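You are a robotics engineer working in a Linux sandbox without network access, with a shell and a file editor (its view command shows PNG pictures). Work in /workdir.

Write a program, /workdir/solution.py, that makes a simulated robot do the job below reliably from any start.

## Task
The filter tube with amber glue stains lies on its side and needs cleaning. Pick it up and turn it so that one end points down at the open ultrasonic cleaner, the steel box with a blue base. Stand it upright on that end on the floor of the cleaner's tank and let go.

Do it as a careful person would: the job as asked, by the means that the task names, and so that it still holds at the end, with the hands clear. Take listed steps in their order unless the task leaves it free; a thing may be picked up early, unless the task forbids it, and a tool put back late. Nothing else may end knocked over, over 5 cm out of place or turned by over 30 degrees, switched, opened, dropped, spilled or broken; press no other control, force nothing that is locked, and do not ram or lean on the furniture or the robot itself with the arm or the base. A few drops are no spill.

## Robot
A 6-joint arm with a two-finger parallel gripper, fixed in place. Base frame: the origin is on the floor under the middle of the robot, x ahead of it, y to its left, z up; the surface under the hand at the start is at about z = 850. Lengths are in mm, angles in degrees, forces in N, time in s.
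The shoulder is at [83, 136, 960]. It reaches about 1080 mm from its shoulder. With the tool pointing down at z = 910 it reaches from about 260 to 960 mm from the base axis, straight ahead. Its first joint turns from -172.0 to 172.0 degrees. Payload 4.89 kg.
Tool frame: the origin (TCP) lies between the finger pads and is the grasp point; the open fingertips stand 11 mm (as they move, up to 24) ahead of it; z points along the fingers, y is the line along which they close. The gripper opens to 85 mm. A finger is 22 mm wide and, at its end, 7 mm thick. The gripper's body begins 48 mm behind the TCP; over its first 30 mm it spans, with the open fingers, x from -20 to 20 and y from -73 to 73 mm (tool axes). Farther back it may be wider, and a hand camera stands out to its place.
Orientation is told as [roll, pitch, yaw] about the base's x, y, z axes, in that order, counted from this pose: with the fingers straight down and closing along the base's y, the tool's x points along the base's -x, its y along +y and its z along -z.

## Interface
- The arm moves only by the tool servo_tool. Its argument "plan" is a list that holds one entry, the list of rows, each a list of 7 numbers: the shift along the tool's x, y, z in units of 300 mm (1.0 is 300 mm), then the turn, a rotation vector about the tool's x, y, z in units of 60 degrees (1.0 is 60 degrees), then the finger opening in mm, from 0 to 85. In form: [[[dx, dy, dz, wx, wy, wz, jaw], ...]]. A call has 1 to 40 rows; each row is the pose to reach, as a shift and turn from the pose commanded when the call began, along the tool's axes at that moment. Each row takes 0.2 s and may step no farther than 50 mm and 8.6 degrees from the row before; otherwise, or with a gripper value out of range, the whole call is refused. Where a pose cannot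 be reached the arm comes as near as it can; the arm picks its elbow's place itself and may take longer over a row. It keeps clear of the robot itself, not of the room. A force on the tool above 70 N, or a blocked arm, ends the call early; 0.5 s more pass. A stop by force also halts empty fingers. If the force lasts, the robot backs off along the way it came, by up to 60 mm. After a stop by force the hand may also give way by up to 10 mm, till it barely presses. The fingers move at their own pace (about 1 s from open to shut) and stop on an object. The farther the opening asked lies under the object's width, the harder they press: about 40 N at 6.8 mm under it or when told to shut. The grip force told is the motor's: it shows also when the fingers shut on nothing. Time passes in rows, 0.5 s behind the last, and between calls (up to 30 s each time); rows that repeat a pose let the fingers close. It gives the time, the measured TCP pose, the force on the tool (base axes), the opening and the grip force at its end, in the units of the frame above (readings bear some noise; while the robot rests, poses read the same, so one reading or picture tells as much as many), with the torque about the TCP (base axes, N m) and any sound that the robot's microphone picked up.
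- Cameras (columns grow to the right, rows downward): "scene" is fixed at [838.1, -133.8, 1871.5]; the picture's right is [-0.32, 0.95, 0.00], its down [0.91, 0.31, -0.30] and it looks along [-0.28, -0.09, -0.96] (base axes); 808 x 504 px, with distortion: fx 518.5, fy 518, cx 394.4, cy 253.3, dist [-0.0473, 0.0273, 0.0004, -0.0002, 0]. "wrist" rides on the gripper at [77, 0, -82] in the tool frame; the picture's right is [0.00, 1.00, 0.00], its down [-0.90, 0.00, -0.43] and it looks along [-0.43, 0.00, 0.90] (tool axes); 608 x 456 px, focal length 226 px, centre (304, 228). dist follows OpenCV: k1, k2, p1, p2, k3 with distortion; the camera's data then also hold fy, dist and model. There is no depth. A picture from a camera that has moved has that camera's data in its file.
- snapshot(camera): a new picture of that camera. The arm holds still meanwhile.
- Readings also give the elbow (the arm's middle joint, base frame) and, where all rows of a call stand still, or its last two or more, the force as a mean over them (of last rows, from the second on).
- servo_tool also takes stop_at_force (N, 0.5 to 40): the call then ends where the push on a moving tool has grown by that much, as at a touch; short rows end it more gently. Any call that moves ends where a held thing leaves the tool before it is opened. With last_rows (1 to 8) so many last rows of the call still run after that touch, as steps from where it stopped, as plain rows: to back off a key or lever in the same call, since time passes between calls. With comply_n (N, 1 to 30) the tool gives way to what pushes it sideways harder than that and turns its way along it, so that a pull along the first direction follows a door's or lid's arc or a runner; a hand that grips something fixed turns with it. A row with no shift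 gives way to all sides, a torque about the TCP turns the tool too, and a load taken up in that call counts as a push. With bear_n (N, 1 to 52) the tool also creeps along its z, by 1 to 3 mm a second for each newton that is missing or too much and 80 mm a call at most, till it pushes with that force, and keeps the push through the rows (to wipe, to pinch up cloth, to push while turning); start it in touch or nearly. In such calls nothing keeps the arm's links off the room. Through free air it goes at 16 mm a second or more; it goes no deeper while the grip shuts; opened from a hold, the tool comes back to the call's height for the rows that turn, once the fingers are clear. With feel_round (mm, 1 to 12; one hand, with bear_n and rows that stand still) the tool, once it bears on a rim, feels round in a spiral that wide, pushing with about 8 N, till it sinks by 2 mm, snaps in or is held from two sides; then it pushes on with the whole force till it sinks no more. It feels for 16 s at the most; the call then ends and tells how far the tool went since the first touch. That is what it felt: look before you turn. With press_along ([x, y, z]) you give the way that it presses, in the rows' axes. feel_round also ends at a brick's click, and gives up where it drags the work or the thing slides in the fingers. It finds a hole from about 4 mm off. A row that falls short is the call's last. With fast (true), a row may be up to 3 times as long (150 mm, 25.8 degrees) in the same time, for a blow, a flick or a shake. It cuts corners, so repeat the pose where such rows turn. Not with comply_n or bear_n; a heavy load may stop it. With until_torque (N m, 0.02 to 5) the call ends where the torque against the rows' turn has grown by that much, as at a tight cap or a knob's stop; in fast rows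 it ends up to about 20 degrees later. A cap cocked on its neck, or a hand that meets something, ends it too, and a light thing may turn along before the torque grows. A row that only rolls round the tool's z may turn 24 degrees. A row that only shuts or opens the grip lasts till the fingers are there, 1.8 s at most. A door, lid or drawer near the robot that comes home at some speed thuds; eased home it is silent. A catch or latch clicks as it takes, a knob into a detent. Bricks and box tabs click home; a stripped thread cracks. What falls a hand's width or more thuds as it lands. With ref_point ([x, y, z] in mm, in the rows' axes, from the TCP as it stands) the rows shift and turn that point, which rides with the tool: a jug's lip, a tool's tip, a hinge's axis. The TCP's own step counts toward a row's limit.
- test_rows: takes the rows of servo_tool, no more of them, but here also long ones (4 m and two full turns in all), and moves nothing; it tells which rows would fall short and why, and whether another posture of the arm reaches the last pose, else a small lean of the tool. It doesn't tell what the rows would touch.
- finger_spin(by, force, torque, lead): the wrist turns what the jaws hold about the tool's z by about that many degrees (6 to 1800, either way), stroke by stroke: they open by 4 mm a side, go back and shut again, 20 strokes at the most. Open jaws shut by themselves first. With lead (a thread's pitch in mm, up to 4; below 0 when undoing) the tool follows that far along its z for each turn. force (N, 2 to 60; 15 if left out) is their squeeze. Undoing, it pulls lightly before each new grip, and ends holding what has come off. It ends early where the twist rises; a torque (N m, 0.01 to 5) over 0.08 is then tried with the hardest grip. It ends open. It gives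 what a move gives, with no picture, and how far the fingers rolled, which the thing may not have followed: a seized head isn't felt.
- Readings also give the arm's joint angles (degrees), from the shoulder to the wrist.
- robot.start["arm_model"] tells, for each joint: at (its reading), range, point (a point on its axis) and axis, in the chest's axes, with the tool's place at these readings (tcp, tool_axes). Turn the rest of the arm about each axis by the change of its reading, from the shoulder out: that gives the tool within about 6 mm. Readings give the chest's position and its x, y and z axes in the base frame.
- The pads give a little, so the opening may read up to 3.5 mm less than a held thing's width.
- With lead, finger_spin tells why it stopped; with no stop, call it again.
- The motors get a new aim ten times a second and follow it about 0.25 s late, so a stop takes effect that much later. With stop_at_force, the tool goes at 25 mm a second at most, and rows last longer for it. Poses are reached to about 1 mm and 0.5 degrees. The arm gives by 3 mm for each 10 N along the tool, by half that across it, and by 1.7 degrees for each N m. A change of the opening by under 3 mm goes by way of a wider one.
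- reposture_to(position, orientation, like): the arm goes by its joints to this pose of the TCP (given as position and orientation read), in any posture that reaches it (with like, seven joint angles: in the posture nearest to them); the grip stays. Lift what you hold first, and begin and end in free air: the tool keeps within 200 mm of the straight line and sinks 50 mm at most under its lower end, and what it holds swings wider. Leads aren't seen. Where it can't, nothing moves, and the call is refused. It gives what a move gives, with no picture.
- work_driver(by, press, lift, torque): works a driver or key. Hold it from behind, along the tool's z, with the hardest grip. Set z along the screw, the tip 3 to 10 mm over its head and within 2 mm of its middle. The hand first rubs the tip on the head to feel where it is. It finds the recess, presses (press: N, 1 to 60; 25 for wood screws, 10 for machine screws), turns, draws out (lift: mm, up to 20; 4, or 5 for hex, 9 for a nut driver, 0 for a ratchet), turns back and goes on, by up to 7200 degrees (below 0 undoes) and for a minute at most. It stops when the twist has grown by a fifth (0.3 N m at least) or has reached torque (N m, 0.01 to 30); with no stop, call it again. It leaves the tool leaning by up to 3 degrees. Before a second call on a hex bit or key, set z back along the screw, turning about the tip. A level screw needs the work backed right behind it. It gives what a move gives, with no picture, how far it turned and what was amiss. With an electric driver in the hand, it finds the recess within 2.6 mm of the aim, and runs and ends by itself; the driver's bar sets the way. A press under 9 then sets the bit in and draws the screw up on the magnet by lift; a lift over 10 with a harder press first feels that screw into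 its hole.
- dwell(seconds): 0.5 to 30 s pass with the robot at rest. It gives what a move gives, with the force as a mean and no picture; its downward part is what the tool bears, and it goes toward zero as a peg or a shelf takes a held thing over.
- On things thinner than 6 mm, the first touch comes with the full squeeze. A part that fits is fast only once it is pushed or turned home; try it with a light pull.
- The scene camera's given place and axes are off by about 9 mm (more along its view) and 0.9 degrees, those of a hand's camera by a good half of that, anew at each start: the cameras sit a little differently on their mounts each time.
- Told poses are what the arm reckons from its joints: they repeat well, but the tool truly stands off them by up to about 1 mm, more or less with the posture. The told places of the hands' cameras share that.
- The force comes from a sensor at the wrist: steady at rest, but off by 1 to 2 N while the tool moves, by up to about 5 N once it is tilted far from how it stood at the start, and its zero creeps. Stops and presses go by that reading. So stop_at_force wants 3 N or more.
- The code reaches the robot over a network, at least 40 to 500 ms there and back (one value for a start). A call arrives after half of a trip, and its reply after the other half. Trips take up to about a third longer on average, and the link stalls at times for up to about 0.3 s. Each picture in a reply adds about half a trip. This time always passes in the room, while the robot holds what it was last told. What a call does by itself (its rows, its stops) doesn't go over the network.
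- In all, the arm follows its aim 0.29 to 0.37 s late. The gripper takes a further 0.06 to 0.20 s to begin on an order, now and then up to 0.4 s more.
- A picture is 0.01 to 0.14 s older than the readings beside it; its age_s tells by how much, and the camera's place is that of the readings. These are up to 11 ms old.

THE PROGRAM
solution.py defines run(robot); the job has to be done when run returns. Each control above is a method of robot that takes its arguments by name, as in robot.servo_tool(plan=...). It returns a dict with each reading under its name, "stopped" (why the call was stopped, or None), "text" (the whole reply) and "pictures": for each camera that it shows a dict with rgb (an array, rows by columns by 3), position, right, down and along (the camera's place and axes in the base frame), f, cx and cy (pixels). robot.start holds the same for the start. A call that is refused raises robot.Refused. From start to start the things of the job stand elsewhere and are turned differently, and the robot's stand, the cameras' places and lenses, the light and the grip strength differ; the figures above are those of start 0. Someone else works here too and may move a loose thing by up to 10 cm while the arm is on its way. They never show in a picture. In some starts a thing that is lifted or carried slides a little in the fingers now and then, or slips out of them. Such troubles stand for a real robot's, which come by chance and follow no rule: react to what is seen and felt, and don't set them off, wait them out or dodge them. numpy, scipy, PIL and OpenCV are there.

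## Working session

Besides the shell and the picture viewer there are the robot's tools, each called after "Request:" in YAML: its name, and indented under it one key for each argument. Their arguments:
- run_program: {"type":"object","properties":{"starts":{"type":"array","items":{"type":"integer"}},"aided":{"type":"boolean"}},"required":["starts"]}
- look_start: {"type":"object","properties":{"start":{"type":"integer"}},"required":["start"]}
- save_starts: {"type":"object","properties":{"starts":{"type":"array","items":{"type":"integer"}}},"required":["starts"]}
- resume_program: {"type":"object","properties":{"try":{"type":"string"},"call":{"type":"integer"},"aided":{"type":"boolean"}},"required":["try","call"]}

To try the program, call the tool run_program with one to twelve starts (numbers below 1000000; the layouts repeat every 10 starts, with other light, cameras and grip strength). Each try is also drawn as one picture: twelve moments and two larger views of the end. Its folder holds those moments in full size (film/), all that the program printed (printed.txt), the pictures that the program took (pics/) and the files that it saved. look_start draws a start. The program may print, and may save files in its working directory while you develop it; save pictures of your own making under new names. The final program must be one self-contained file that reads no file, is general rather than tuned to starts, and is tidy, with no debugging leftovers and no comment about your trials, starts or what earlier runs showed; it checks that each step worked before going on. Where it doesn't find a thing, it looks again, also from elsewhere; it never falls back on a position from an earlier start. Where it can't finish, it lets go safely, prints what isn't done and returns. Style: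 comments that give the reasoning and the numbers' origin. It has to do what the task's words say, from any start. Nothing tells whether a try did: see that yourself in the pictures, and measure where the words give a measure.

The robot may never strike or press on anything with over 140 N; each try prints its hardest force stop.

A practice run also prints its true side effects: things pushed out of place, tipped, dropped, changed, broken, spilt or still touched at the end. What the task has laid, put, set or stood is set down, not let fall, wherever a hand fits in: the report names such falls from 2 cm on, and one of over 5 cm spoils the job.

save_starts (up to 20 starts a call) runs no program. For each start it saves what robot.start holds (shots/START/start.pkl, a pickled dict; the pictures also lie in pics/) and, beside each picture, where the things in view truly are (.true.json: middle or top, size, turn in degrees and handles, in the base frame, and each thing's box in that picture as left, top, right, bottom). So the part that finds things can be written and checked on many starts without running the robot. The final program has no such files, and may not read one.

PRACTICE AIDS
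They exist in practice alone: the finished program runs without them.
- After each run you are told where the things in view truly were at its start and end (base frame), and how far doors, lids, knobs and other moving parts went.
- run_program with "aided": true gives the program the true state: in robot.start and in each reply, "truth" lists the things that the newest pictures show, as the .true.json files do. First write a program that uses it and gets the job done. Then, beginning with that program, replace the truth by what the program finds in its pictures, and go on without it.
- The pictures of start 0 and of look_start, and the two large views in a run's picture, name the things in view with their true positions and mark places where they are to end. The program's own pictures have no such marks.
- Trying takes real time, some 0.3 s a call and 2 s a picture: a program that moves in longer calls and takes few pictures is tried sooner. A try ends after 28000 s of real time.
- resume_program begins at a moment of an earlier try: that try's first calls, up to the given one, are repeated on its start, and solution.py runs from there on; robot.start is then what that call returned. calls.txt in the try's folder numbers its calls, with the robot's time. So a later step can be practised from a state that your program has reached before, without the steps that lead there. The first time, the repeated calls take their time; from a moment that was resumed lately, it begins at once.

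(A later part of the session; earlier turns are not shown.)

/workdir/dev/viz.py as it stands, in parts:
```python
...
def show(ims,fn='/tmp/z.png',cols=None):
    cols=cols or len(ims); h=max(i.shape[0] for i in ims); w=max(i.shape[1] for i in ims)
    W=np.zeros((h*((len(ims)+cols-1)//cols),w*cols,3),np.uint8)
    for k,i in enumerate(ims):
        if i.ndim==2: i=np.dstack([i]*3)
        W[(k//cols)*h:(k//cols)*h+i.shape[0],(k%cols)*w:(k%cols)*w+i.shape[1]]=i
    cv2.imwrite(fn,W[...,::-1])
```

View /tmp/z.png

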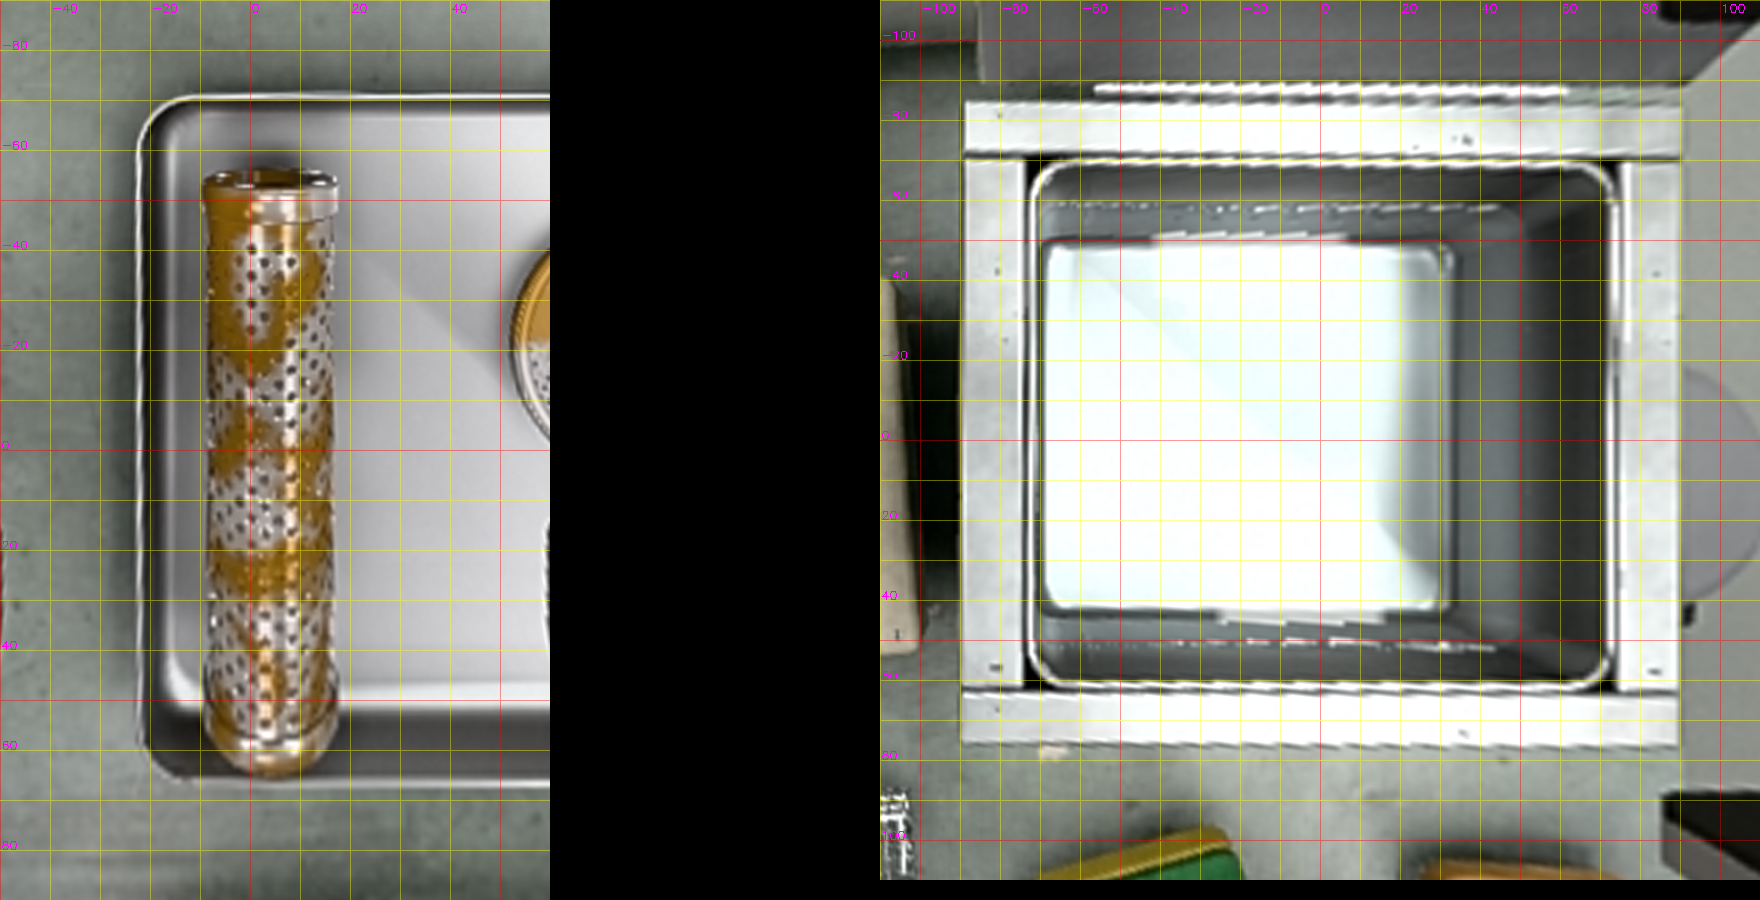

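```bash
cd /workdir/dev; cat > kin.py <<'EOF'
import numpy as np, pickle, cv2
from scipy.spatial.transform import Rotation as Rot
UP=np.array([0,0,1.])
def pose_of(r):
    return np.array(r['position'],float), Rot.from_euler('xyz',r['orientation'],degrees=True).as_matrix()@np.diag([-1.,1,-1])
def unit(v):
    v=np.asarray(v,float); return v/np.linalg.norm(v)
def frame(z,x):
    z=unit(z); x=np.asarray(x,float); x=unit(x-z*(x@z)); return np.column_stack([x,np.cross(z,x),z])
def level(a): return np.array([np.cos(np.radians(a)),np.sin(np.radians(a)),0.])
def heading(v): return np.degrees(np.arctan2(v[1],v[0]))
def leaning(head,t,cam=1):
    """cam=+1: camera on the side the fingers lean toward (on top); -1: underneath"""
    h=level(head); t=np.radians(t)
    return frame(h*np.sin(t)-UP*np.cos(t), cam*(h*np.cos(t)+UP*np.sin(t)))
class Kin:
    def __init__(s,start):
        m=start['arm_model']; use=[0,1,3,4,5,6]
        pt=np.array(m['point'],float)[use]+start['chest position']; ax=np.array(m['axis'],float)[use]
        s.limits=np.array(m['range'],float)[use]
        n=ax[1]; flat=lambda v:v-n*(v@n)
        s.base=np.array([pt[0,0],pt[0,1],pt[1,2]])
        s.upper=np.linalg.norm(flat(pt[2]-pt[1])); s.fore=np.linalg.norm(flat(pt[3]-pt[2]))
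        s.side=(pt[4]-pt[0])@n
        tcp=np.array(m['tcp'])+start['chest position']
        s.link=(pt[4]-tcp)@ax[4]; s.hand=(tcp-pt[4])@ax[5]
    def chain(s,q):
        a=np.radians(q); f=level(q[0]); n=np.cross(UP,f)
        elbow=s.base+s.upper*(f*np.sin(a[1])+UP*np.cos(a[1]))
        w1=elbow+s.fore*(f*np.sin(a[1]+a[2])+UP*np.cos(a[1]+a[2]))
        ph=a[1]+a[2]-a[3]; e=f*np.cos(ph)-UP*np.sin(ph)
        z=n*np.cos(a[4])+np.cross(n,e)*np.sin(a[4])
        x=-e*np.cos(a[5])-np.cross(z,e)*np.sin(a[5])
        w2=w1+s.side*n+s.link*e
        return dict(n=n,e=e,elbow=elbow,w1=w1,w2=w2,p=w2+s.hand*z,R=np.column_stack([x,np.cross(z,x),z]))
    def pose(s,q):
        c=s.chain(q); return c['p'],c['R']
    def joints(s,p,R,margin=2):
        z=R[:,2]; w=p-s.hand*z-s.base; r=np.hypot(w[0],w[1])
        if r<s.side+50: return None
        q1=heading(w)-np.degrees(np.arcsin(s.side/r)); f=level(q1); n=np.cross(UP,f)
        if abs(z@n)>0.97: return None
        e=unit(np.cross(z,n)); w1=w-s.link*e; a,b=w1@f,w1[2]
        c=(a*a+b*b-s.upper**2-s.fore**2)/(2*s.upper*s.fore)
        if abs(c)>1: return None
        q3=np.arccos(c); q2=np.arctan2(a,b)-np.arctan2(s.fore*np.sin(q3),s.upper+s.fore*c)
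        q=np.degrees([np.radians(q1),q2,q3,q2+q3-np.arctan2(-e[2],e@f),np.arccos(z@n),np.arctan2(-R[:,0]@np.cross(z,e),-R[:,0]@e)])
        if np.any(q<s.limits[:,0]+margin) or np.any(q>s.limits[:,1]-margin): return None
        return q
class Arm:
    def __init__(s,robot):
        s.r=robot; s.last=robot.start; s.jaw=85.; s.shots=[]; s.k=Kin(robot.start); s.cmd=pose_of(s.last)
    @property
    def pose(s): return pose_of(s.last)
    def follow(s,poses,**kw):
        for i in range(0,len(poses),40):
            p0,R0=s.cmd; part=poses[i:i+40]
            rows=[[*map(float,R0.T@(p-p0)/300),*map(float,Rot.from_matrix(R0.T@R).as_rotvec(degrees=True)/60),float(s.jaw)] for p,R in part]
            s.last=l=s.r.servo_tool(plan=[rows],**kw)
            p,R=s.pose; pt,Rt=part[-1]
            ep,ea=np.linalg.norm(p-pt),np.degrees(Rot.from_matrix(R.T@Rt).magnitude())
            s.cmd=(p,R) if l['stopped'] or ep>1.5 or ea>.7 else part[-1]
            extra=[x for x in l['text'].split('\n') if not x.startswith(('clock','position','orient','ft_f','torque','width','grip_f','joint','elbow','chest','truth'))]
            print('t%.1f'%l['clock'],l['position'],'err %.1f %.1f'%(ep,ea),'F',l['ft_force'],'T',l['torque'],'w',l['width'],l['grip_force'],extra)
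            if l['stopped']: break
        return l
    def line(s,p,R=None,step=30,astep=7,**kw):
        p0,R0=s.cmd; R=R0 if R is None else R; p=np.asarray(p,float)
        w=Rot.from_matrix(R0.T@R).as_rotvec()
        n=int(max(1,np.ceil(np.linalg.norm(p-p0)/step),np.ceil(np.degrees(np.linalg.norm(w))/astep)))
        P=[(p0+(p-p0)*k/n,R0@Rot.from_rotvec(w*k/n).as_matrix()) for k in range(1,n+1)]
        return s.follow(P if kw else P+P[-1:],**kw)
    def swing(s,p,R,step=35,astep=7):
        q0=s.k.joints(*s.cmd,margin=-5); q1=s.k.joints(np.asarray(p,float),R)
        if q1 is None: print('UNREACHABLE',p); return None
        n=2
        while True:
            P=[s.k.pose(q0+(q1-q0)*t) for t in np.linspace(0,1,n)]
            if all(np.linalg.norm(a[0]-b[0])<step and np.degrees(Rot.from_matrix(a[1].T@b[1]).magnitude())<astep for a,b in zip(P,P[1:])): break
            n+=1
        return s.follow(P[1:]+P[-1:])
    def grip(s,w):
        s.jaw=w; return s.follow([s.cmd]*2)
    def snap(s,cam,tag=''):
        r=s.r.snapshot(camera=cam)
        s.shots.append(dict(cam=cam,tag=tag,pic=r['pictures'][cam],truth=r.get('truth'),last={k:v for k,v in s.last.items() if k!='pictures'}))
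        return r
    def save(s):
        pickle.dump(s.shots,open('shots.pkl','wb'))
EOF
python3 -c "
from kin import *
np.set_printoptions(precision=1,suppress=True)
T={0:(562,-506,-45),1:(526,-542,-45),2:(805,-561,0),3:(455,-542,-45),4:(491,-506,-45),6:(805,39,0),8:(705,-61,0),9:(754,385,45)}
for s in T:
    d=pickle.load(open(f'../shots/{s}/start.pkl','rb')); k=Kin(d)
    print(s,k.base,k.upper.round(1),k.fore.round(1),k.side.round(1),k.link.round(1),k.hand.round(1),k.joints(*pose_of(d)),d['joint angles'])
    x,y,h=T[s]; p=np.array([x,y,883.])-45*level(h)
    for up in (0,100,250):
        q=k.joints(p+up*UP,leaning(h,32),margin=-10); print('    ',up,q, None if q is None else k.chain(q)['w1'])
"
```

```text
0 [ 60.   -0.1 960. ] 425.0 392.0 134.1 100.0 242.0 [-9.6  5.  81.4 86.5 90.  -9.6] [-9.6, 5.0, 0.0, 81.4, 86.4, 90.0, -9.6]
     0 [-59.7  26.5 114.4 172.   82.3 167.5] [ 280.6 -377.3 1036.5]
     100 [-59.7  16.4 109.7 157.3  82.3 167.5] [ 280.6 -377.3 1136.5]
     250 [-59.7   7.6  96.3 135.1  82.3 167.5] [ 280.6 -377.3 1286.5]
1 [ 59.9   0.1 960.1] 425.0 392.0 134.0 100.0 242.0 [ -2.7 -11.5  86.6  75.2  90.   -2.7] [-2.7, -11.5, 0.0, 86.6, 75.1, 90.0, -2.7]
     0 [-65.   26.6 114.  171.   79.6 162.9] [ 245.6 -398.  1037.6]
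     100 [-65.   16.6 109.2 156.3  79.6 162.9] [ 245.6 -398.  1137.6]
     250 [-65.    7.9  95.9 134.2  79.6 162.9] [ 245.6 -398.  1287.6]
2 [ 60.1   0.  959.9] 425.0 392.0 134.0 100.0 242.0 [-43.1  -3.9  79.4  75.6  90.1 -43.1] [-43.2, -3.9, 0.0, 79.5, 75.6, 90.0, -43.2]
     0 [-54.1  52.9  61.6 134.6  64.6 130.5] [ 468.1 -563.5 1053.8]
     100 [-54.1  47.8  55.8 123.7  64.6 130.5] [ 468.1 -563.5 1153.8]
     250 [-54.1  46.2  36.4 102.8  64.6 130.5] [ 468.1 -563.5 1303.8]
3 [ 59.9   0.1 960. ] 425.0 392.1 134.1 100.0 242.0 [-21.7  -1.3  88.7  87.4  90.1 -21.7] [-21.7, -1.3, 0.0, 88.6, 87.4, 90.1, -21.7]
     0 [-72.5  22.1 121.1 172.2  75.8 156.2] [ 178.4 -376.3 1039.8]
     100 [-72.5  11.2 116.  156.2  75.8 156.2] [ 178.4 -376.3 1139.8]
     250 [-72.5   1.9 102.1 133.   75.8 156.2] [ 178.4 -376.3 1289.8]
4 [ 59.9   0.  960. ] 425.0 392.0 134.0 100.0 242.1 [ -1.6 -10.6  82.5  71.9  90.   -1.6] [-1.6, -10.6, 0.0, 82.5, 71.9, 90.0, -1.6]
     0 [-67.   21.6 122.4 174.1  78.6 161.1] [ 211.3 -356.3 1038.1]
     100 [-67.   10.4 117.3 157.8  78.6 161.1] [ 211.3 -356.3 1138.1]
     250 [-67.    1.  103.3 134.4  78.6 161.1] [ 211.3 -356.3 1288.1]
6 [ 60.1  -0.1 960. ] 425.1 392.0 134.0 100.0 242.0 [-4.3 -8.4 82.2 73.8 89.9 -4.3] [-4.3, -8.4, 0.0, 82.2, 73.8, 89.9, -4.3]
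     0 [ -9.6  29.8 108.5 170.   84.9 171.8] [ 525.5  -78.9 1035.8]
     100 [ -9.6  20.5 104.  156.2  84.9 171.8] [ 525.5  -78.9 1135.8]
     250 [ -9.6  12.3  90.9 134.8  84.9 171.8] [ 525.5  -78.9 1285.8]
8 [ 60.    0.  959.9] 425.0 392.0 134.0 100.0 242.1 [-10.9 -11.2  84.1  73.   90.1 -11. ] [-10.9, -11.2, 0.0, 84.1, 73.0, 90.1, -11.0]
     0 [-23.7  19.9 125.1 174.7  77.7 159.6] [ 398.3 -148.8 1038.6]
     100 [-23.7   8.3 119.8 157.9  77.7 159.6] [ 398.3 -148.8 1138.6]
     250 [-23.7  -1.4 105.6 134.   77.7 159.6] [ 398.3 -148.8 1288.6]
9 [ 60.    0.1 960.1] 425.0 392.0 134.0 99.9 242.0 [45.9 -8.7 90.6 81.9 90.  45.9] [45.9, -8.7, 0.0, 90.6, 81.8, 90.0, 45.9]
     0 [ 12.4  34.5  98.8 161.   73.4 151.5] [ 573.8  112.7 1041.6]
     100 [ 12.4  26.3  94.2 148.3  73.4 151.5] [ 573.8  112.7 1141.6]
     250 [ 12.4  19.3  81.  128.   73.4 151.5] [ 573.8  112.7 1291.6]
```

```bash
cd /workdir/dev; cat > e2.py <<'EOF'
def thing(r,n):
    t=r.get('truth')
    if isinstance(t,dict): t=t.get('things',t)
    for x in t or []:
        if x['name']==n: return x
def run(robot):
    a=Arm(robot)
    print(type(robot.start['truth']))
    tube=thing(robot.start,'used filter screen'); cl=thing(robot.start,'ultrasonic cleaner')
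    T=np.array(tube['centre']); h=tube['yaw']-90
    if level(h)@T<0: h+=180
    u=level(h); v=np.cross(UP,u)
    a.snap('wrist','start')
    a.line(a.cmd[0]*[1,1,0]+1300*UP)
    a.swing(T*[1,1,0]-60*u+1120*UP,leaning(h,0,-1)); a.snap('wrist','v1'); a.snap('scene')
    a.swing(T*[1,1,0]-60*u+1080*UP,leaning(h+90,0,1)); a.snap('wrist','v2')
    a.swing(T*[1,1,0]-100*u+1060*UP,leaning(h,32,1)); a.snap('wrist','v3')
    a.swing(T*[1,1,0]-45*u+960*UP,leaning(h,32,1)); r=a.snap('wrist','v4')
    t2=thing(r,'used filter screen'); print(t2)
    T=np.array(t2['centre']); h2=t2['yaw']-90
    if level(h2)@T<0: h2+=180
    h=h2;u=level(h); v=np.cross(UP,u)
    G=T-45*u+15*UP
    a.jaw=38
    a.line(G+30*UP,leaning(h,32,1)); a.grip(38); a.snap('wrist','v5')
    a.line(G,stop_at_force=6,step=4)
    a.snap('wrist','at')
    a.grip(0); a.snap('wrist','gripped')
    a.line(G+40*UP,step=15); a.snap('wrist','lifted')
    a.line(G+330*UP); a.snap('wrist','lifted')
    C=np.array(cl['centre'])*[1,1,0]; y=cl['yaw']
    hs=[y,y-180,y+90]
    hs=[x for x in hs]
    ph=max(hs,key=lambda x:level(x)@level(heading(C)+25))
    print('place heading',ph,y)
    R=leaning(ph,58,-1)
    P=C-5*level(ph)
    a.swing(P-250*level(ph)+1250*UP,R); a.snap('wrist','pre'); a.snap('scene')
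    r=a.line(P+1200*UP); r=a.snap('wrist','over'); print(thing(r,'used filter screen'),thing(r,'ultrasonic cleaner'))
    a.line(P+1075*UP,step=20); a.snap('wrist','in')
    a.line(P+1020*UP,stop_at_force=4,step=2); r=a.snap('wrist','down'); r=a.snap('scene');print(thing(r,'used filter screen'))
    a.grip(60)
    p,R=a.cmd
    a.line(p-60*R[:,2]+20*UP,step=10); a.snap('wrist','back')
    a.line(p-80*R[:,2]+150*UP); a.snap('wrist','back')
    a.swing(C+1230*UP-40*level(ph),leaning(ph,15,-1)); a.snap('wrist','check'); a.snap('scene')
    a.save()
EOF
cat kin.py e2.py > ../solution.py
```

```text
(no output)
```

Request:
run_program:
  starts: [7]
  aided: true

```text
start 7: the program ran to its end; ended at 57 s after 41 calls; force stops 0; side effects: none; picture: runs/004_start7/film.png
truly, at the start (base frame, mm): used filter screen middle [561.0, -506.0, 868.0], turned 45.0 degrees; coil tester plug middle [493.0, -83.0, 950.0], turned 45.0 degrees; pulse counter plug middle [394.0, -182.0, 950.0], turned 45.0 degrees; cleaner lid middle [707.0, 35.0, 1132.0], turned to 105.0 degrees (shut 0.0, open 105.0); encoder wheel crank middle [526.0, -314.0, 914.0], turned to 0.0 degrees (shut 0.0, open 360.0); coil tester cord middle [529.0, -126.0, 865.0]; coil test key middle [686.0, -177.0, 900.0], slid to -0.0 (shut 0.0, open 2.0); coil tester middle [643.0, -191.0, 888.0], turned 45.0 degrees; counter zero key middle [450.0, -349.0, 912.0], slid to -0.0 (shut 0.0, open 2.0); pulse counter cord middle [394.0, -237.0, 867.0]; ultrasonic cleaner middle [779.0, -49.0, 947.0], turned 41.0 degrees; cleaner timer dial middle [804.0, -158.0, 892.0], turned to 0.0 degrees (shut 0.0, open 180.0); ultrasonic cleaner cord middle [695.0, 78.0, 866.0]; used strainer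 disc middle [614.0, -433.0, 855.0], turned 45.0 degrees; ultrasonic cleaner plug middle [727.0, 150.0, 950.0], turned 45.0 degrees; wire basket middle [785.0, -347.0, 897.0], turned 45.0 degrees
truly, at the end (base frame, mm): used filter screen middle [789.0, -40.0, 1003.0], turned -60.0 degrees; cleaner lid middle [707.0, 35.0, 1132.0], turned to 105.0 degrees (shut 0.0, open 105.0); ultrasonic cleaner middle [779.0, -49.0, 947.0], turned 41.0 degrees; coil test key middle [686.0, -177.0, 900.0], slid to -0.0 (shut 0.0, open 2.0); cleaner timer dial middle [804.0, -158.0, 892.0], turned to 0.0 degrees (shut 0.0, open 180.0); cleaner start key middle [884.0, -70.0, 894.0], slid to -0.0 (shut 0.0, open 2.0); coil tester plug middle [493.0, -83.0, 950.0], turned 45.0 degrees; coil tester middle [643.0, -191.0, 888.0], turned 45.0 degrees; sponge middle [912.0, -234.0, 866.0]; coil tester cord middle [529.0, -126.0, 865.0]
truly, parts that move: cleaner lid turns from 0 (shut) to 105 (open) degrees: 105 at the start, 105 to 105 on the way, 105 at the end; encoder wheel crank turns from 0 (shut) to 360 (open) degrees: 0 at the start, 0 to 0 on the way, 0 at the end; coil test key slides from 0 (shut) to 2 (open) mm: -0 at the start, -0 to -0 on the way, -0 at the end; counter zero key slides from 0 (shut) to 2 (open) mm: -0 at the start, -0 to -0 on the way, -0 at the end; cleaner timer dial turns from 0 (shut) to 180 (open) degrees: 0 at the start, 0 to 0 on the way, 0 at the end; nozzle case lid turns from 0 (shut) to 170 (open) degrees: -0 at the start, -0 to -0 on the way, -0 at the end; needle case lid turns from 0 (shut) to 170 (open) degrees: -0 at the start, -0 to -0 on the way, -0 at the end; nozzle case lid turns from 0 (shut) to 170 (open) degrees: -0 at the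 start, -0 to -0 on the way, -0 at the end
ntre': [561.0, -506.0, 868.0], 'size': [29.0, 29.0, 114.0], 'yaw': 45.0, 'tilt': 90, 'foot_top_z': [851.0, 885.0]}
t16.7 [529.2, -474.5, 913.0] err 0.3 0.3 F [-0.2, -0.5, 0.9] T [0.09, 0.01, 0.01] w 38.4 0.2 []
t17.9 [529.2, -474.4, 913.1] err 0.2 0.3 F [-0.5, -0.5, 0.9] T [0.08, -0.03, 0.02] w 38.4 0.1 ['mean force: [-0.31, -0.61, 0.89]']
t20.8 [529.2, -474.2, 886.0] err 3.0 0.6 F [-0.3, -0.8, 1.5] T [0.08, -0.01, 0.04] w 38.7 0.3 ["stopped in row 8: the force on the tool changed by as much as was asked; the commanded pose now lies on the row's line, as far along as the tool got"]
t22.5 [529.6, -474.7, 886.4] err 0.8 0.4 F [0.1, -0.2, 2.3] T [-0.12, -0.16, -0.01] w 28.5 28.8 ['mean force: [-0.44, -0.34, 1.74]']
t24.3 [529.6, -474.6, 922.7] err 0.7 0.7 F [-0.6, -0.4, 0.0] T [0.06, -0.09, 0.04] w 28.5 28.7 []
t27.4 [529.0, -476.9, 1213.0] err 2.7 0.7 F [-0.4, -0.2, -0.4] T [0.01, -0.07, -0.01] w 28.5 29.0 []
place heading 41.0 41.0
t36.4 [587.4, -216.4, 1249.2] err 1.2 0.3 F [-3.8, 1.9, 1.4] T [-0.29, -0.16, -0.56] w 28.5 28.8 []
t37.4 [587.2, -216.6, 1249.2] err 1.1 0.3 F [-3.8, 1.6, 1.5] T [-0.29, -0.14, -0.54] w 28.5 28.9 ['mean force: [-3.79, 1.59, 1.66]']
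t40.7 [776.6, -53.2, 1198.7] err 2.1 0.4 F [-4.0, 1.1, 1.4] T [-0.23, -0.16, -0.5] w 28.5 28.8 []
{'name': 'used filter screen', 'centre': [790.0, -41.0, 1153.0], 'size': [29.0, 29.0, 114.0], 'yaw': -60.0, 'tilt': 0, 'foot_top_z': [1096.0, 1210.0]} {'name': 'ultrasonic cleaner', 'centre': [779.0, -49.0, 947.0], 'size': [190.0, 170.0, 194.0], 'yaw': 41.0, 'tilt': 0, 'foot_top_z': [850.0, 1044.0]}
t43.2 [774.9, -52.0, 1075.6] err 0.7 0.1 F [-3.2, 1.8, 2.1] T [-0.34, -0.04, -0.47] w 28.5 28.3 []
t47.3 [774.7, -52.0, 1048.9] err 28.9 0.1 F [-3.3, 2.2, 3.3] T [-0.38, -0.11, -0.56] w 28.5 28.3 ["stopped in row 17: the force on the tool changed by as much as was asked; the commanded pose now lies on the row's line, as far along as the tool got"]
{'name': 'used filter screen', 'centre': [789.0, -40.0, 1003.0], 'size': [29.0, 29.0, 114.0], 'yaw': -60.0, 'tilt': 0, 'foot_top_z': [946.0, 1060.0]}
t49.2 [774.7, -52.0, 1048.9] err 0.0 0.1 F [-3.6, 2.1, 2.6] T [-0.37, -0.08, -0.54] w 60.0 0.1 ['mean force: [-3.61, 1.85, 2.56]']
t51.8 [735.7, -84.8, 1100.3] err 0.5 0.1 F [-3.6, 2.1, 1.8] T [-0.3, -0.17, -0.57] w 60.0 0.1 []
t54.1 [723.7, -96.1, 1241.5] err 0.8 0.1 F [-3.7, 2.0, 2.2] T [-0.35, -0.13, -0.56] w 60.0 0.1 []
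t56.7 [749.5, -75.8, 1230.0] err 0.9 0.4 F [-0.7, 0.3, 0.2] T [-0.05, -0.1, -0.08] w 60.0 0.0 []
```

View /workdir/runs/004_start7/film.png

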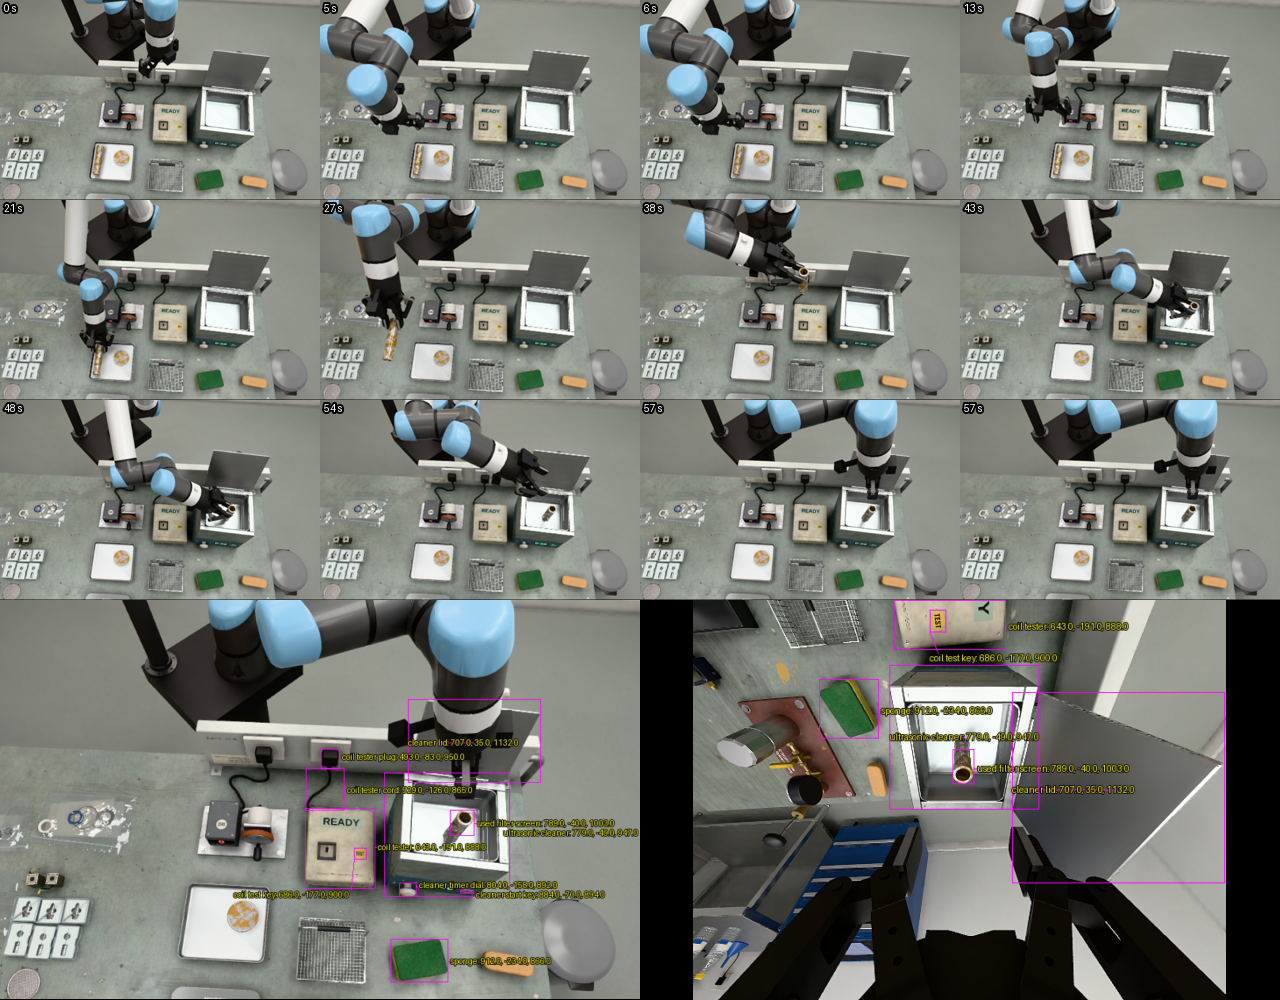

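```bash
cd /workdir/dev; python3 -c "
from viz import *
S=pickle.load(open('../runs/004_start7/shots.pkl','rb'))
W=[s for s in S if s['cam']=='wrist']
print([s['tag'] for s in W])
show([cv2.resize(s['pic']['rgb'],(456,342),interpolation=cv2.INTER_AREA) for s in W[1:]],cols=4)
"; head -12 ../runs/004_start7/printed.txt | cut -c1-200
```

```text
['start', 'v1', 'v2', 'v3', 'v4', 'v5', 'at', 'gripped', 'lifted', 'lifted', 'pre', 'over', 'in', 'down', 'back', 'back', 'check']
<class 'list'>
t2.1 [536.1, -162.9, 1300.0] err 0.4 0.0 F [-0.2, 0.0, -0.3] T [0.0, -0.06, -0.01] w 85.1 0.0 []
t5.3 [518.7, -463.8, 1120.2] err 0.3 0.3 F [0.3, 0.1, 0.3] T [0.03, 0.02, -0.01] w 85.1 0.1 []
t9.2 [519.3, -464.0, 1080.4] err 0.9 0.2 F [-0.4, 0.0, 0.2] T [0.02, -0.1, 0.01] w 85.1 0.1 []
t13.2 [490.1, -435.3, 1059.9] err 0.2 0.3 F [0.2, -0.5, 0.5] T [0.07, 0.04, -0.01] w 85.1 0.0 []
t15.1 [529.2, -474.4, 960.0] err 0.2 0.4 F [-0.3, -0.3, 1.0] T [0.06, 0.01, 0.0] w 85.1 0.0 []
{'name': 'used filter screen', 'centre': [561.0, -506.0, 868.0], 'size': [29.0, 29.0, 114.0], 'yaw': 45.0, 'tilt': 90, 'foot_top_z': [851.0, 885.0]}
t16.7 [529.2, -474.5, 913.0] err 0.3 0.3 F [-0.2, -0.5, 0.9] T [0.09, 0.01, 0.01] w 38.4 0.2 []
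t17.9 [529.2, -474.4, 913.1] err 0.2 0.3 F [-0.5, -0.5, 0.9] T [0.08, -0.03, 0.02] w 38.4 0.1 ['mean force: [-0.31, -0.61, 0.89]']
t20.8 [529.2, -474.2, 886.0] err 3.0 0.6 F [-0.3, -0.8, 1.5] T [0.08, -0.01, 0.04] w 38.7 0.3 ["stopped in row 8: the force on the tool changed by as much as was asked; the commanded pose now lies on 
t22.5 [529.6, -474.7, 886.4] err 0.8 0.4 F [0.1, -0.2, 2.3] T [-0.12, -0.16, -0.01] w 28.5 28.8 ['mean force: [-0.44, -0.34, 1.74]']
t24.3 [529.6, -474.6, 922.7] err 0.7 0.7 F [-0.6, -0.4, 0.0] T [0.06, -0.09, 0.04] w 28.5 28.7 []
```

View /tmp/z.png

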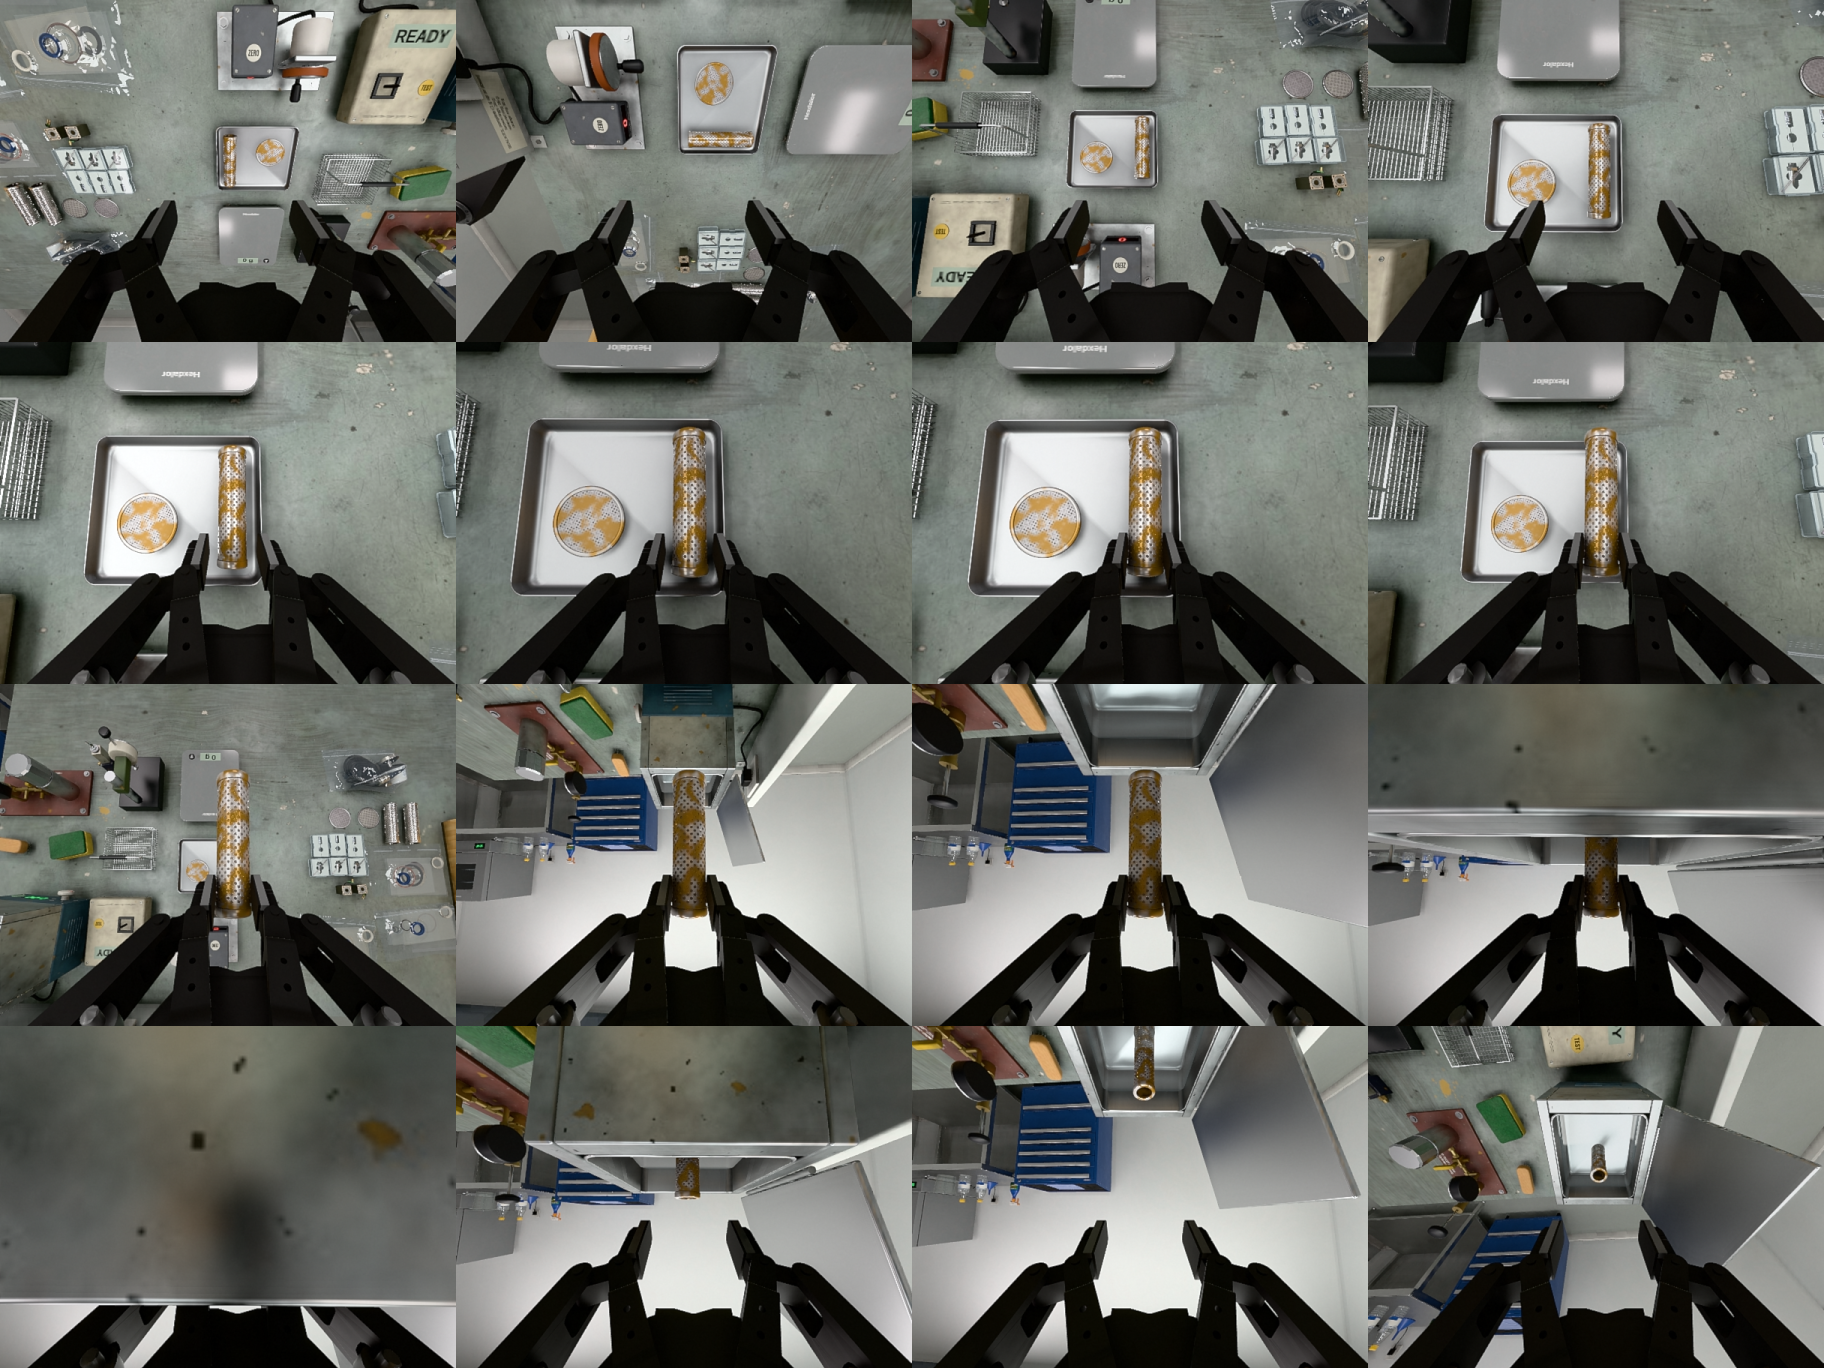

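```bash
cd /workdir/dev
cat > plan0.py <<'EOF'
def box_points(lo,hi,step=12):
    g=[np.linspace(a,b,int(np.ceil((b-a)/step))+1) for a,b in zip(lo,hi)]
    P=np.stack(np.meshgrid(*g),-1).reshape(-1,3)
    return P[np.any((P==lo)|(P==hi),1)]
def hand_points(w):
    h=w/2; tip=np.sqrt(57.5**2-(h-5.7)**2)-33
    P=[box_points((-14,-14,-14),(14,14,14))@Rot.from_euler('y',-25.5,degrees=True).as_matrix().T+(81,0,-101),
       box_points((37,-7,-128),(68,7,-103)),box_points((-58,-18,-125),(-34,18,-87)),box_points((-20,-38,-90),(20,38,-48))]
    a=np.radians(np.arange(0,360,20))
    P+=[np.column_stack([38*np.cos(a),38*np.sin(a),np.full(18,z)]) for z in (-140,-122,-105,-88)]
    F=np.vstack([box_points((-11,h,tip-38),(11,h+7.5,tip)),box_points((-8,h+7,tip-38),(8,h+13,tip-7)),
                 box_points((-20,h,-78),(20,max(h+31,64),tip-55)),box_points((-20,h,tip-55),(20,h+31,tip-38))])
    return np.vstack(P+[F,F*(1,-1,1)])
def arm_balls(k,c):
    n,e,z=c['n'],c['e'],c['R'][:,2]; w=c['w1']+k.side*n
    seg=[(c['elbow']+7*n,c['w1']+7*n,12),(c['w1']-15*n,w,6),(w-20*e,c['w2'],5),(c['w2']-20*z,c['w2']+75*z,4)]
    return np.vstack([np.linspace(a,b,m) for a,b,m in seg])
def box_dist(P,lo,hi):
    d=np.maximum(np.subtract(lo,P),P-hi)
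    return np.linalg.norm(np.maximum(d,0),axis=-1)+np.minimum(d.max(-1),0)
class Cleaner:
    def __init__(s,xy,yaw):
        s.c=np.array([xy[0],xy[1],1044.]); s.yaw=yaw; s.R=np.column_stack([level(yaw),level(yaw+90),UP])
    def dist(s,P):
        L=(P-s.c)@s.R
        body=np.maximum(box_dist(L,(-95,-85,-194),(95,85,0)),-box_dist(L,(-75,-68,-98),(75,68,500)))
        a=np.radians(102.5); d=L-(0,85,3); M=np.column_stack([d[:,0],-d[:,1]*np.cos(a)+d[:,2]*np.sin(a),d[:,1]*np.sin(a)+d[:,2]*np.cos(a)])
        return np.minimum(body,box_dist(M,(-96,0,-9),(96,172,25)))
def gap(k,q,cl,H,ceil=None):
    c=k.chain(q); P=H@c['R'].T+c['p']; B=arm_balls(k,c)
    g=min(cl.dist(P).min(),cl.dist(B).min()-45-10)
    if ceil is not None: g=min(g,P[:,2].min()-ceil,B[:,2].min()-45-ceil)
    return g
def place_pose(ct,at,spot,head):
    # tool pose that stands the tube (middle ct, axis at, tool frame) with its foot on spot
    A=frame(at,[0,0,1.]); W=frame(-UP,level(head)); R=W@A.T
    return spot+57*UP-R@ct,R
def plan_place(k,cl,ct,at,qnow):
    H=hand_points(50); best=None
    for head in np.arange(0,360,10)+cl.yaw:
        for fw in (0,10,20,30):
          for sd in (-15,0,15):
            spot=cl.c-98*UP+fw*level(head)+sd*level(head+90)
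            if np.any(np.abs((spot-cl.c)@cl.R)[:2]>(40,33)): continue
            p,R=place_pose(ct,at,spot,head)
            qs=[k.joints(p+d,R,6) for d in (0*UP,125*UP,-60*R[:,2]+20*UP)]
            if any(q is None for q in qs): continue
            g=min(gap(k,q,cl,H) for q in qs)
            sc=min(g,14)-0.02*np.abs(qs[0]-qnow)[[0,4]].sum()-0.05*np.hypot(fw,sd)
            if best is None or sc>best[0]: best=(sc,g,head,fw,sd,p,R,qs[0])
    print('place',np.round(best[:5],1),np.round(best[7]))
    return best[5:7]
def route(k,q0,q1,cl,H):
    def ok(a,b):
        n=int(np.abs(b-a).max()/4)+2
        return all(gap(k,a+(b-a)*t,cl,H,1040)>15 for t in np.linspace(0,1,n)[1:-1])
    if ok(q0,q1): return [q1]
    rng=np.random.default_rng(0)
    for i in range(300):
        v=q0+(q1-q0)*rng.uniform(.2,.8,6)+rng.normal(0,5+i/6,6)
        if np.all(v>k.limits[:,0]+5) and np.all(v<k.limits[:,1]-5) and 15<v[4]<165 and ok(q0,v) and ok(v,q1): print('via',i); return [v,q1]
    print('NO ROUTE'); return [q1]
def travel(a,p,R,cl,H):
    q0=a.k.joints(*a.cmd,margin=-5); q1=a.k.joints(np.asarray(p,float),R)
    if q1 is None: print('UNREACH',p); return
    for q in route(a.k,q0,q1,cl,H): r=a.swing(*a.k.pose(q))
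    return r
EOF
cat > e3.py <<'EOF'
def thing(r,n):
    for x in r.get('truth') or []:
        if x['name']==n: return x
def run(robot):
    a=Arm(robot)
    try: job(a,robot)
    finally: a.save()
def job(a,robot):
    known={}
    def look(cam,tag):
        r=a.snap(cam,tag)
        for n in ('used filter screen','ultrasonic cleaner','steel parts tray'):
            t=thing(r,n)
            if t:
                if n=='used filter screen' or n not in known or known[n]['centre']!=t['centre']:
                    p,R=a.pose; print('   ',tag,n,t['centre'],t['yaw'],t['tilt'],t['foot_top_z'],np.round(R.T@(t['centre']-p),1))
                known[n]=t
    look('scene','start'); look('wrist','start')
    def tube():
        t=known['used filter screen']; T=np.array(t['centre']); h=t['yaw']-90
        if level(h)@T<0: h+=180
        return T,h,level(h),level(h+90)
    T,h,u,v=tube()
    a.line(a.cmd[0]*[1,1,0]+1270*UP)
    g=T*[1,1,0]+550*v-130*u; hh=heading(g)
    a.swing(g-190*level(hh)+1290*UP,leaning(hh,0,-1)); look('wrist','c0')
    c=known['ultrasonic cleaner']; cl=Cleaner(c['centre'],c['yaw']); H=hand_points(85)
    travel(a,cl.c-110*level(hh)+225*UP,leaning(hh,20,1) if a.k.joints(cl.c-110*level(hh)+225*UP,leaning(hh,20,1)) is not None else leaning(hh-15,20,1),cl,H); look('wrist','c1'); look('scene','c1')
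    travel(a,T*[1,1,0]-120*u+1130*UP,leaning(h,10,-1),cl,H); look('wrist','v1')
    a.swing(T*[1,1,0]-100*u+1080*UP,leaning(h+60,20,1)); look('wrist','v2')
    a.swing(T*[1,1,0]-100*u+1060*UP-25*v,leaning(h,32,1)); look('wrist','v3')
    a.line(T*[1,1,0]-100*u+1060*UP+25*v,leaning(h,32,1)); look('wrist','v3b')
    for attempt in range(3):
        T,h,u,v=tube()
        a.jaw=85
        a.swing(T*[1,1,0]-45*u+960*UP,leaning(h,32,1)); look('wrist','v4')
        T,h,u,v=tube()
        G=T-42*u+18*UP
        a.jaw=40
        a.line(G+30*UP+1*v,leaning(h,32,1)); a.grip(40); look('wrist','v5')
        a.line(G+1*UP+1*v,stop_at_force=6,step=4)
        a.line(G+1*UP+10*v,stop_at_force=6,step=4)
        a.line(G-8*UP+10*v,stop_at_force=4,step=2)
        a.line(a.cmd[0]+1.5*UP)
        look('wrist','at')
        a.grip(0); look('wrist','gripped')
        p,R=a.pose; ct=R.T@(known['used filter screen']['centre']-p); at=R.T@u
        r=a.line(p+40*UP,step=15); look('wrist','lifted')
        if r['width']>20: r=a.line(p+250*UP); look('wrist','lifted')
        if r['width']>20:
            c=known['ultrasonic cleaner']; cl=Cleaner(c['centre'],c['yaw'])
            P,R=plan_place(a.k,cl,ct,at,a.k.joints(*a.cmd))
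            H=np.vstack([hand_points(29),ct+np.outer([0,30,57],at)])
            r=travel(a,P+135*UP,R,cl,H); look('wrist','over'); look('scene','over')
        if r['width']>20 and not r['stopped']: break
        print('LOST'); a.grip(85); robot.dwell(seconds=2); look('scene','lost'); look('wrist','lost'); return
    a.line(P+25*UP,step=20); look('wrist','in')
    a.line(P-25*UP,stop_at_force=4,step=2); look('scene','down')
    a.grip(55)
    p,R=a.cmd
    a.line(p-60*R[:,2]+20*UP,step=10); look('wrist','back')
    a.line(p-60*R[:,2]+150*UP); look('wrist','back2')
    ph=heading(R[:,2])
    a.swing(cl.c+200*UP-70*level(ph),leaning(ph,25,-1)); look('wrist','check'); look('scene','end')
EOF
cat kin.py plan0.py e3.py > ../solution.py
```

```text
(no output)
```

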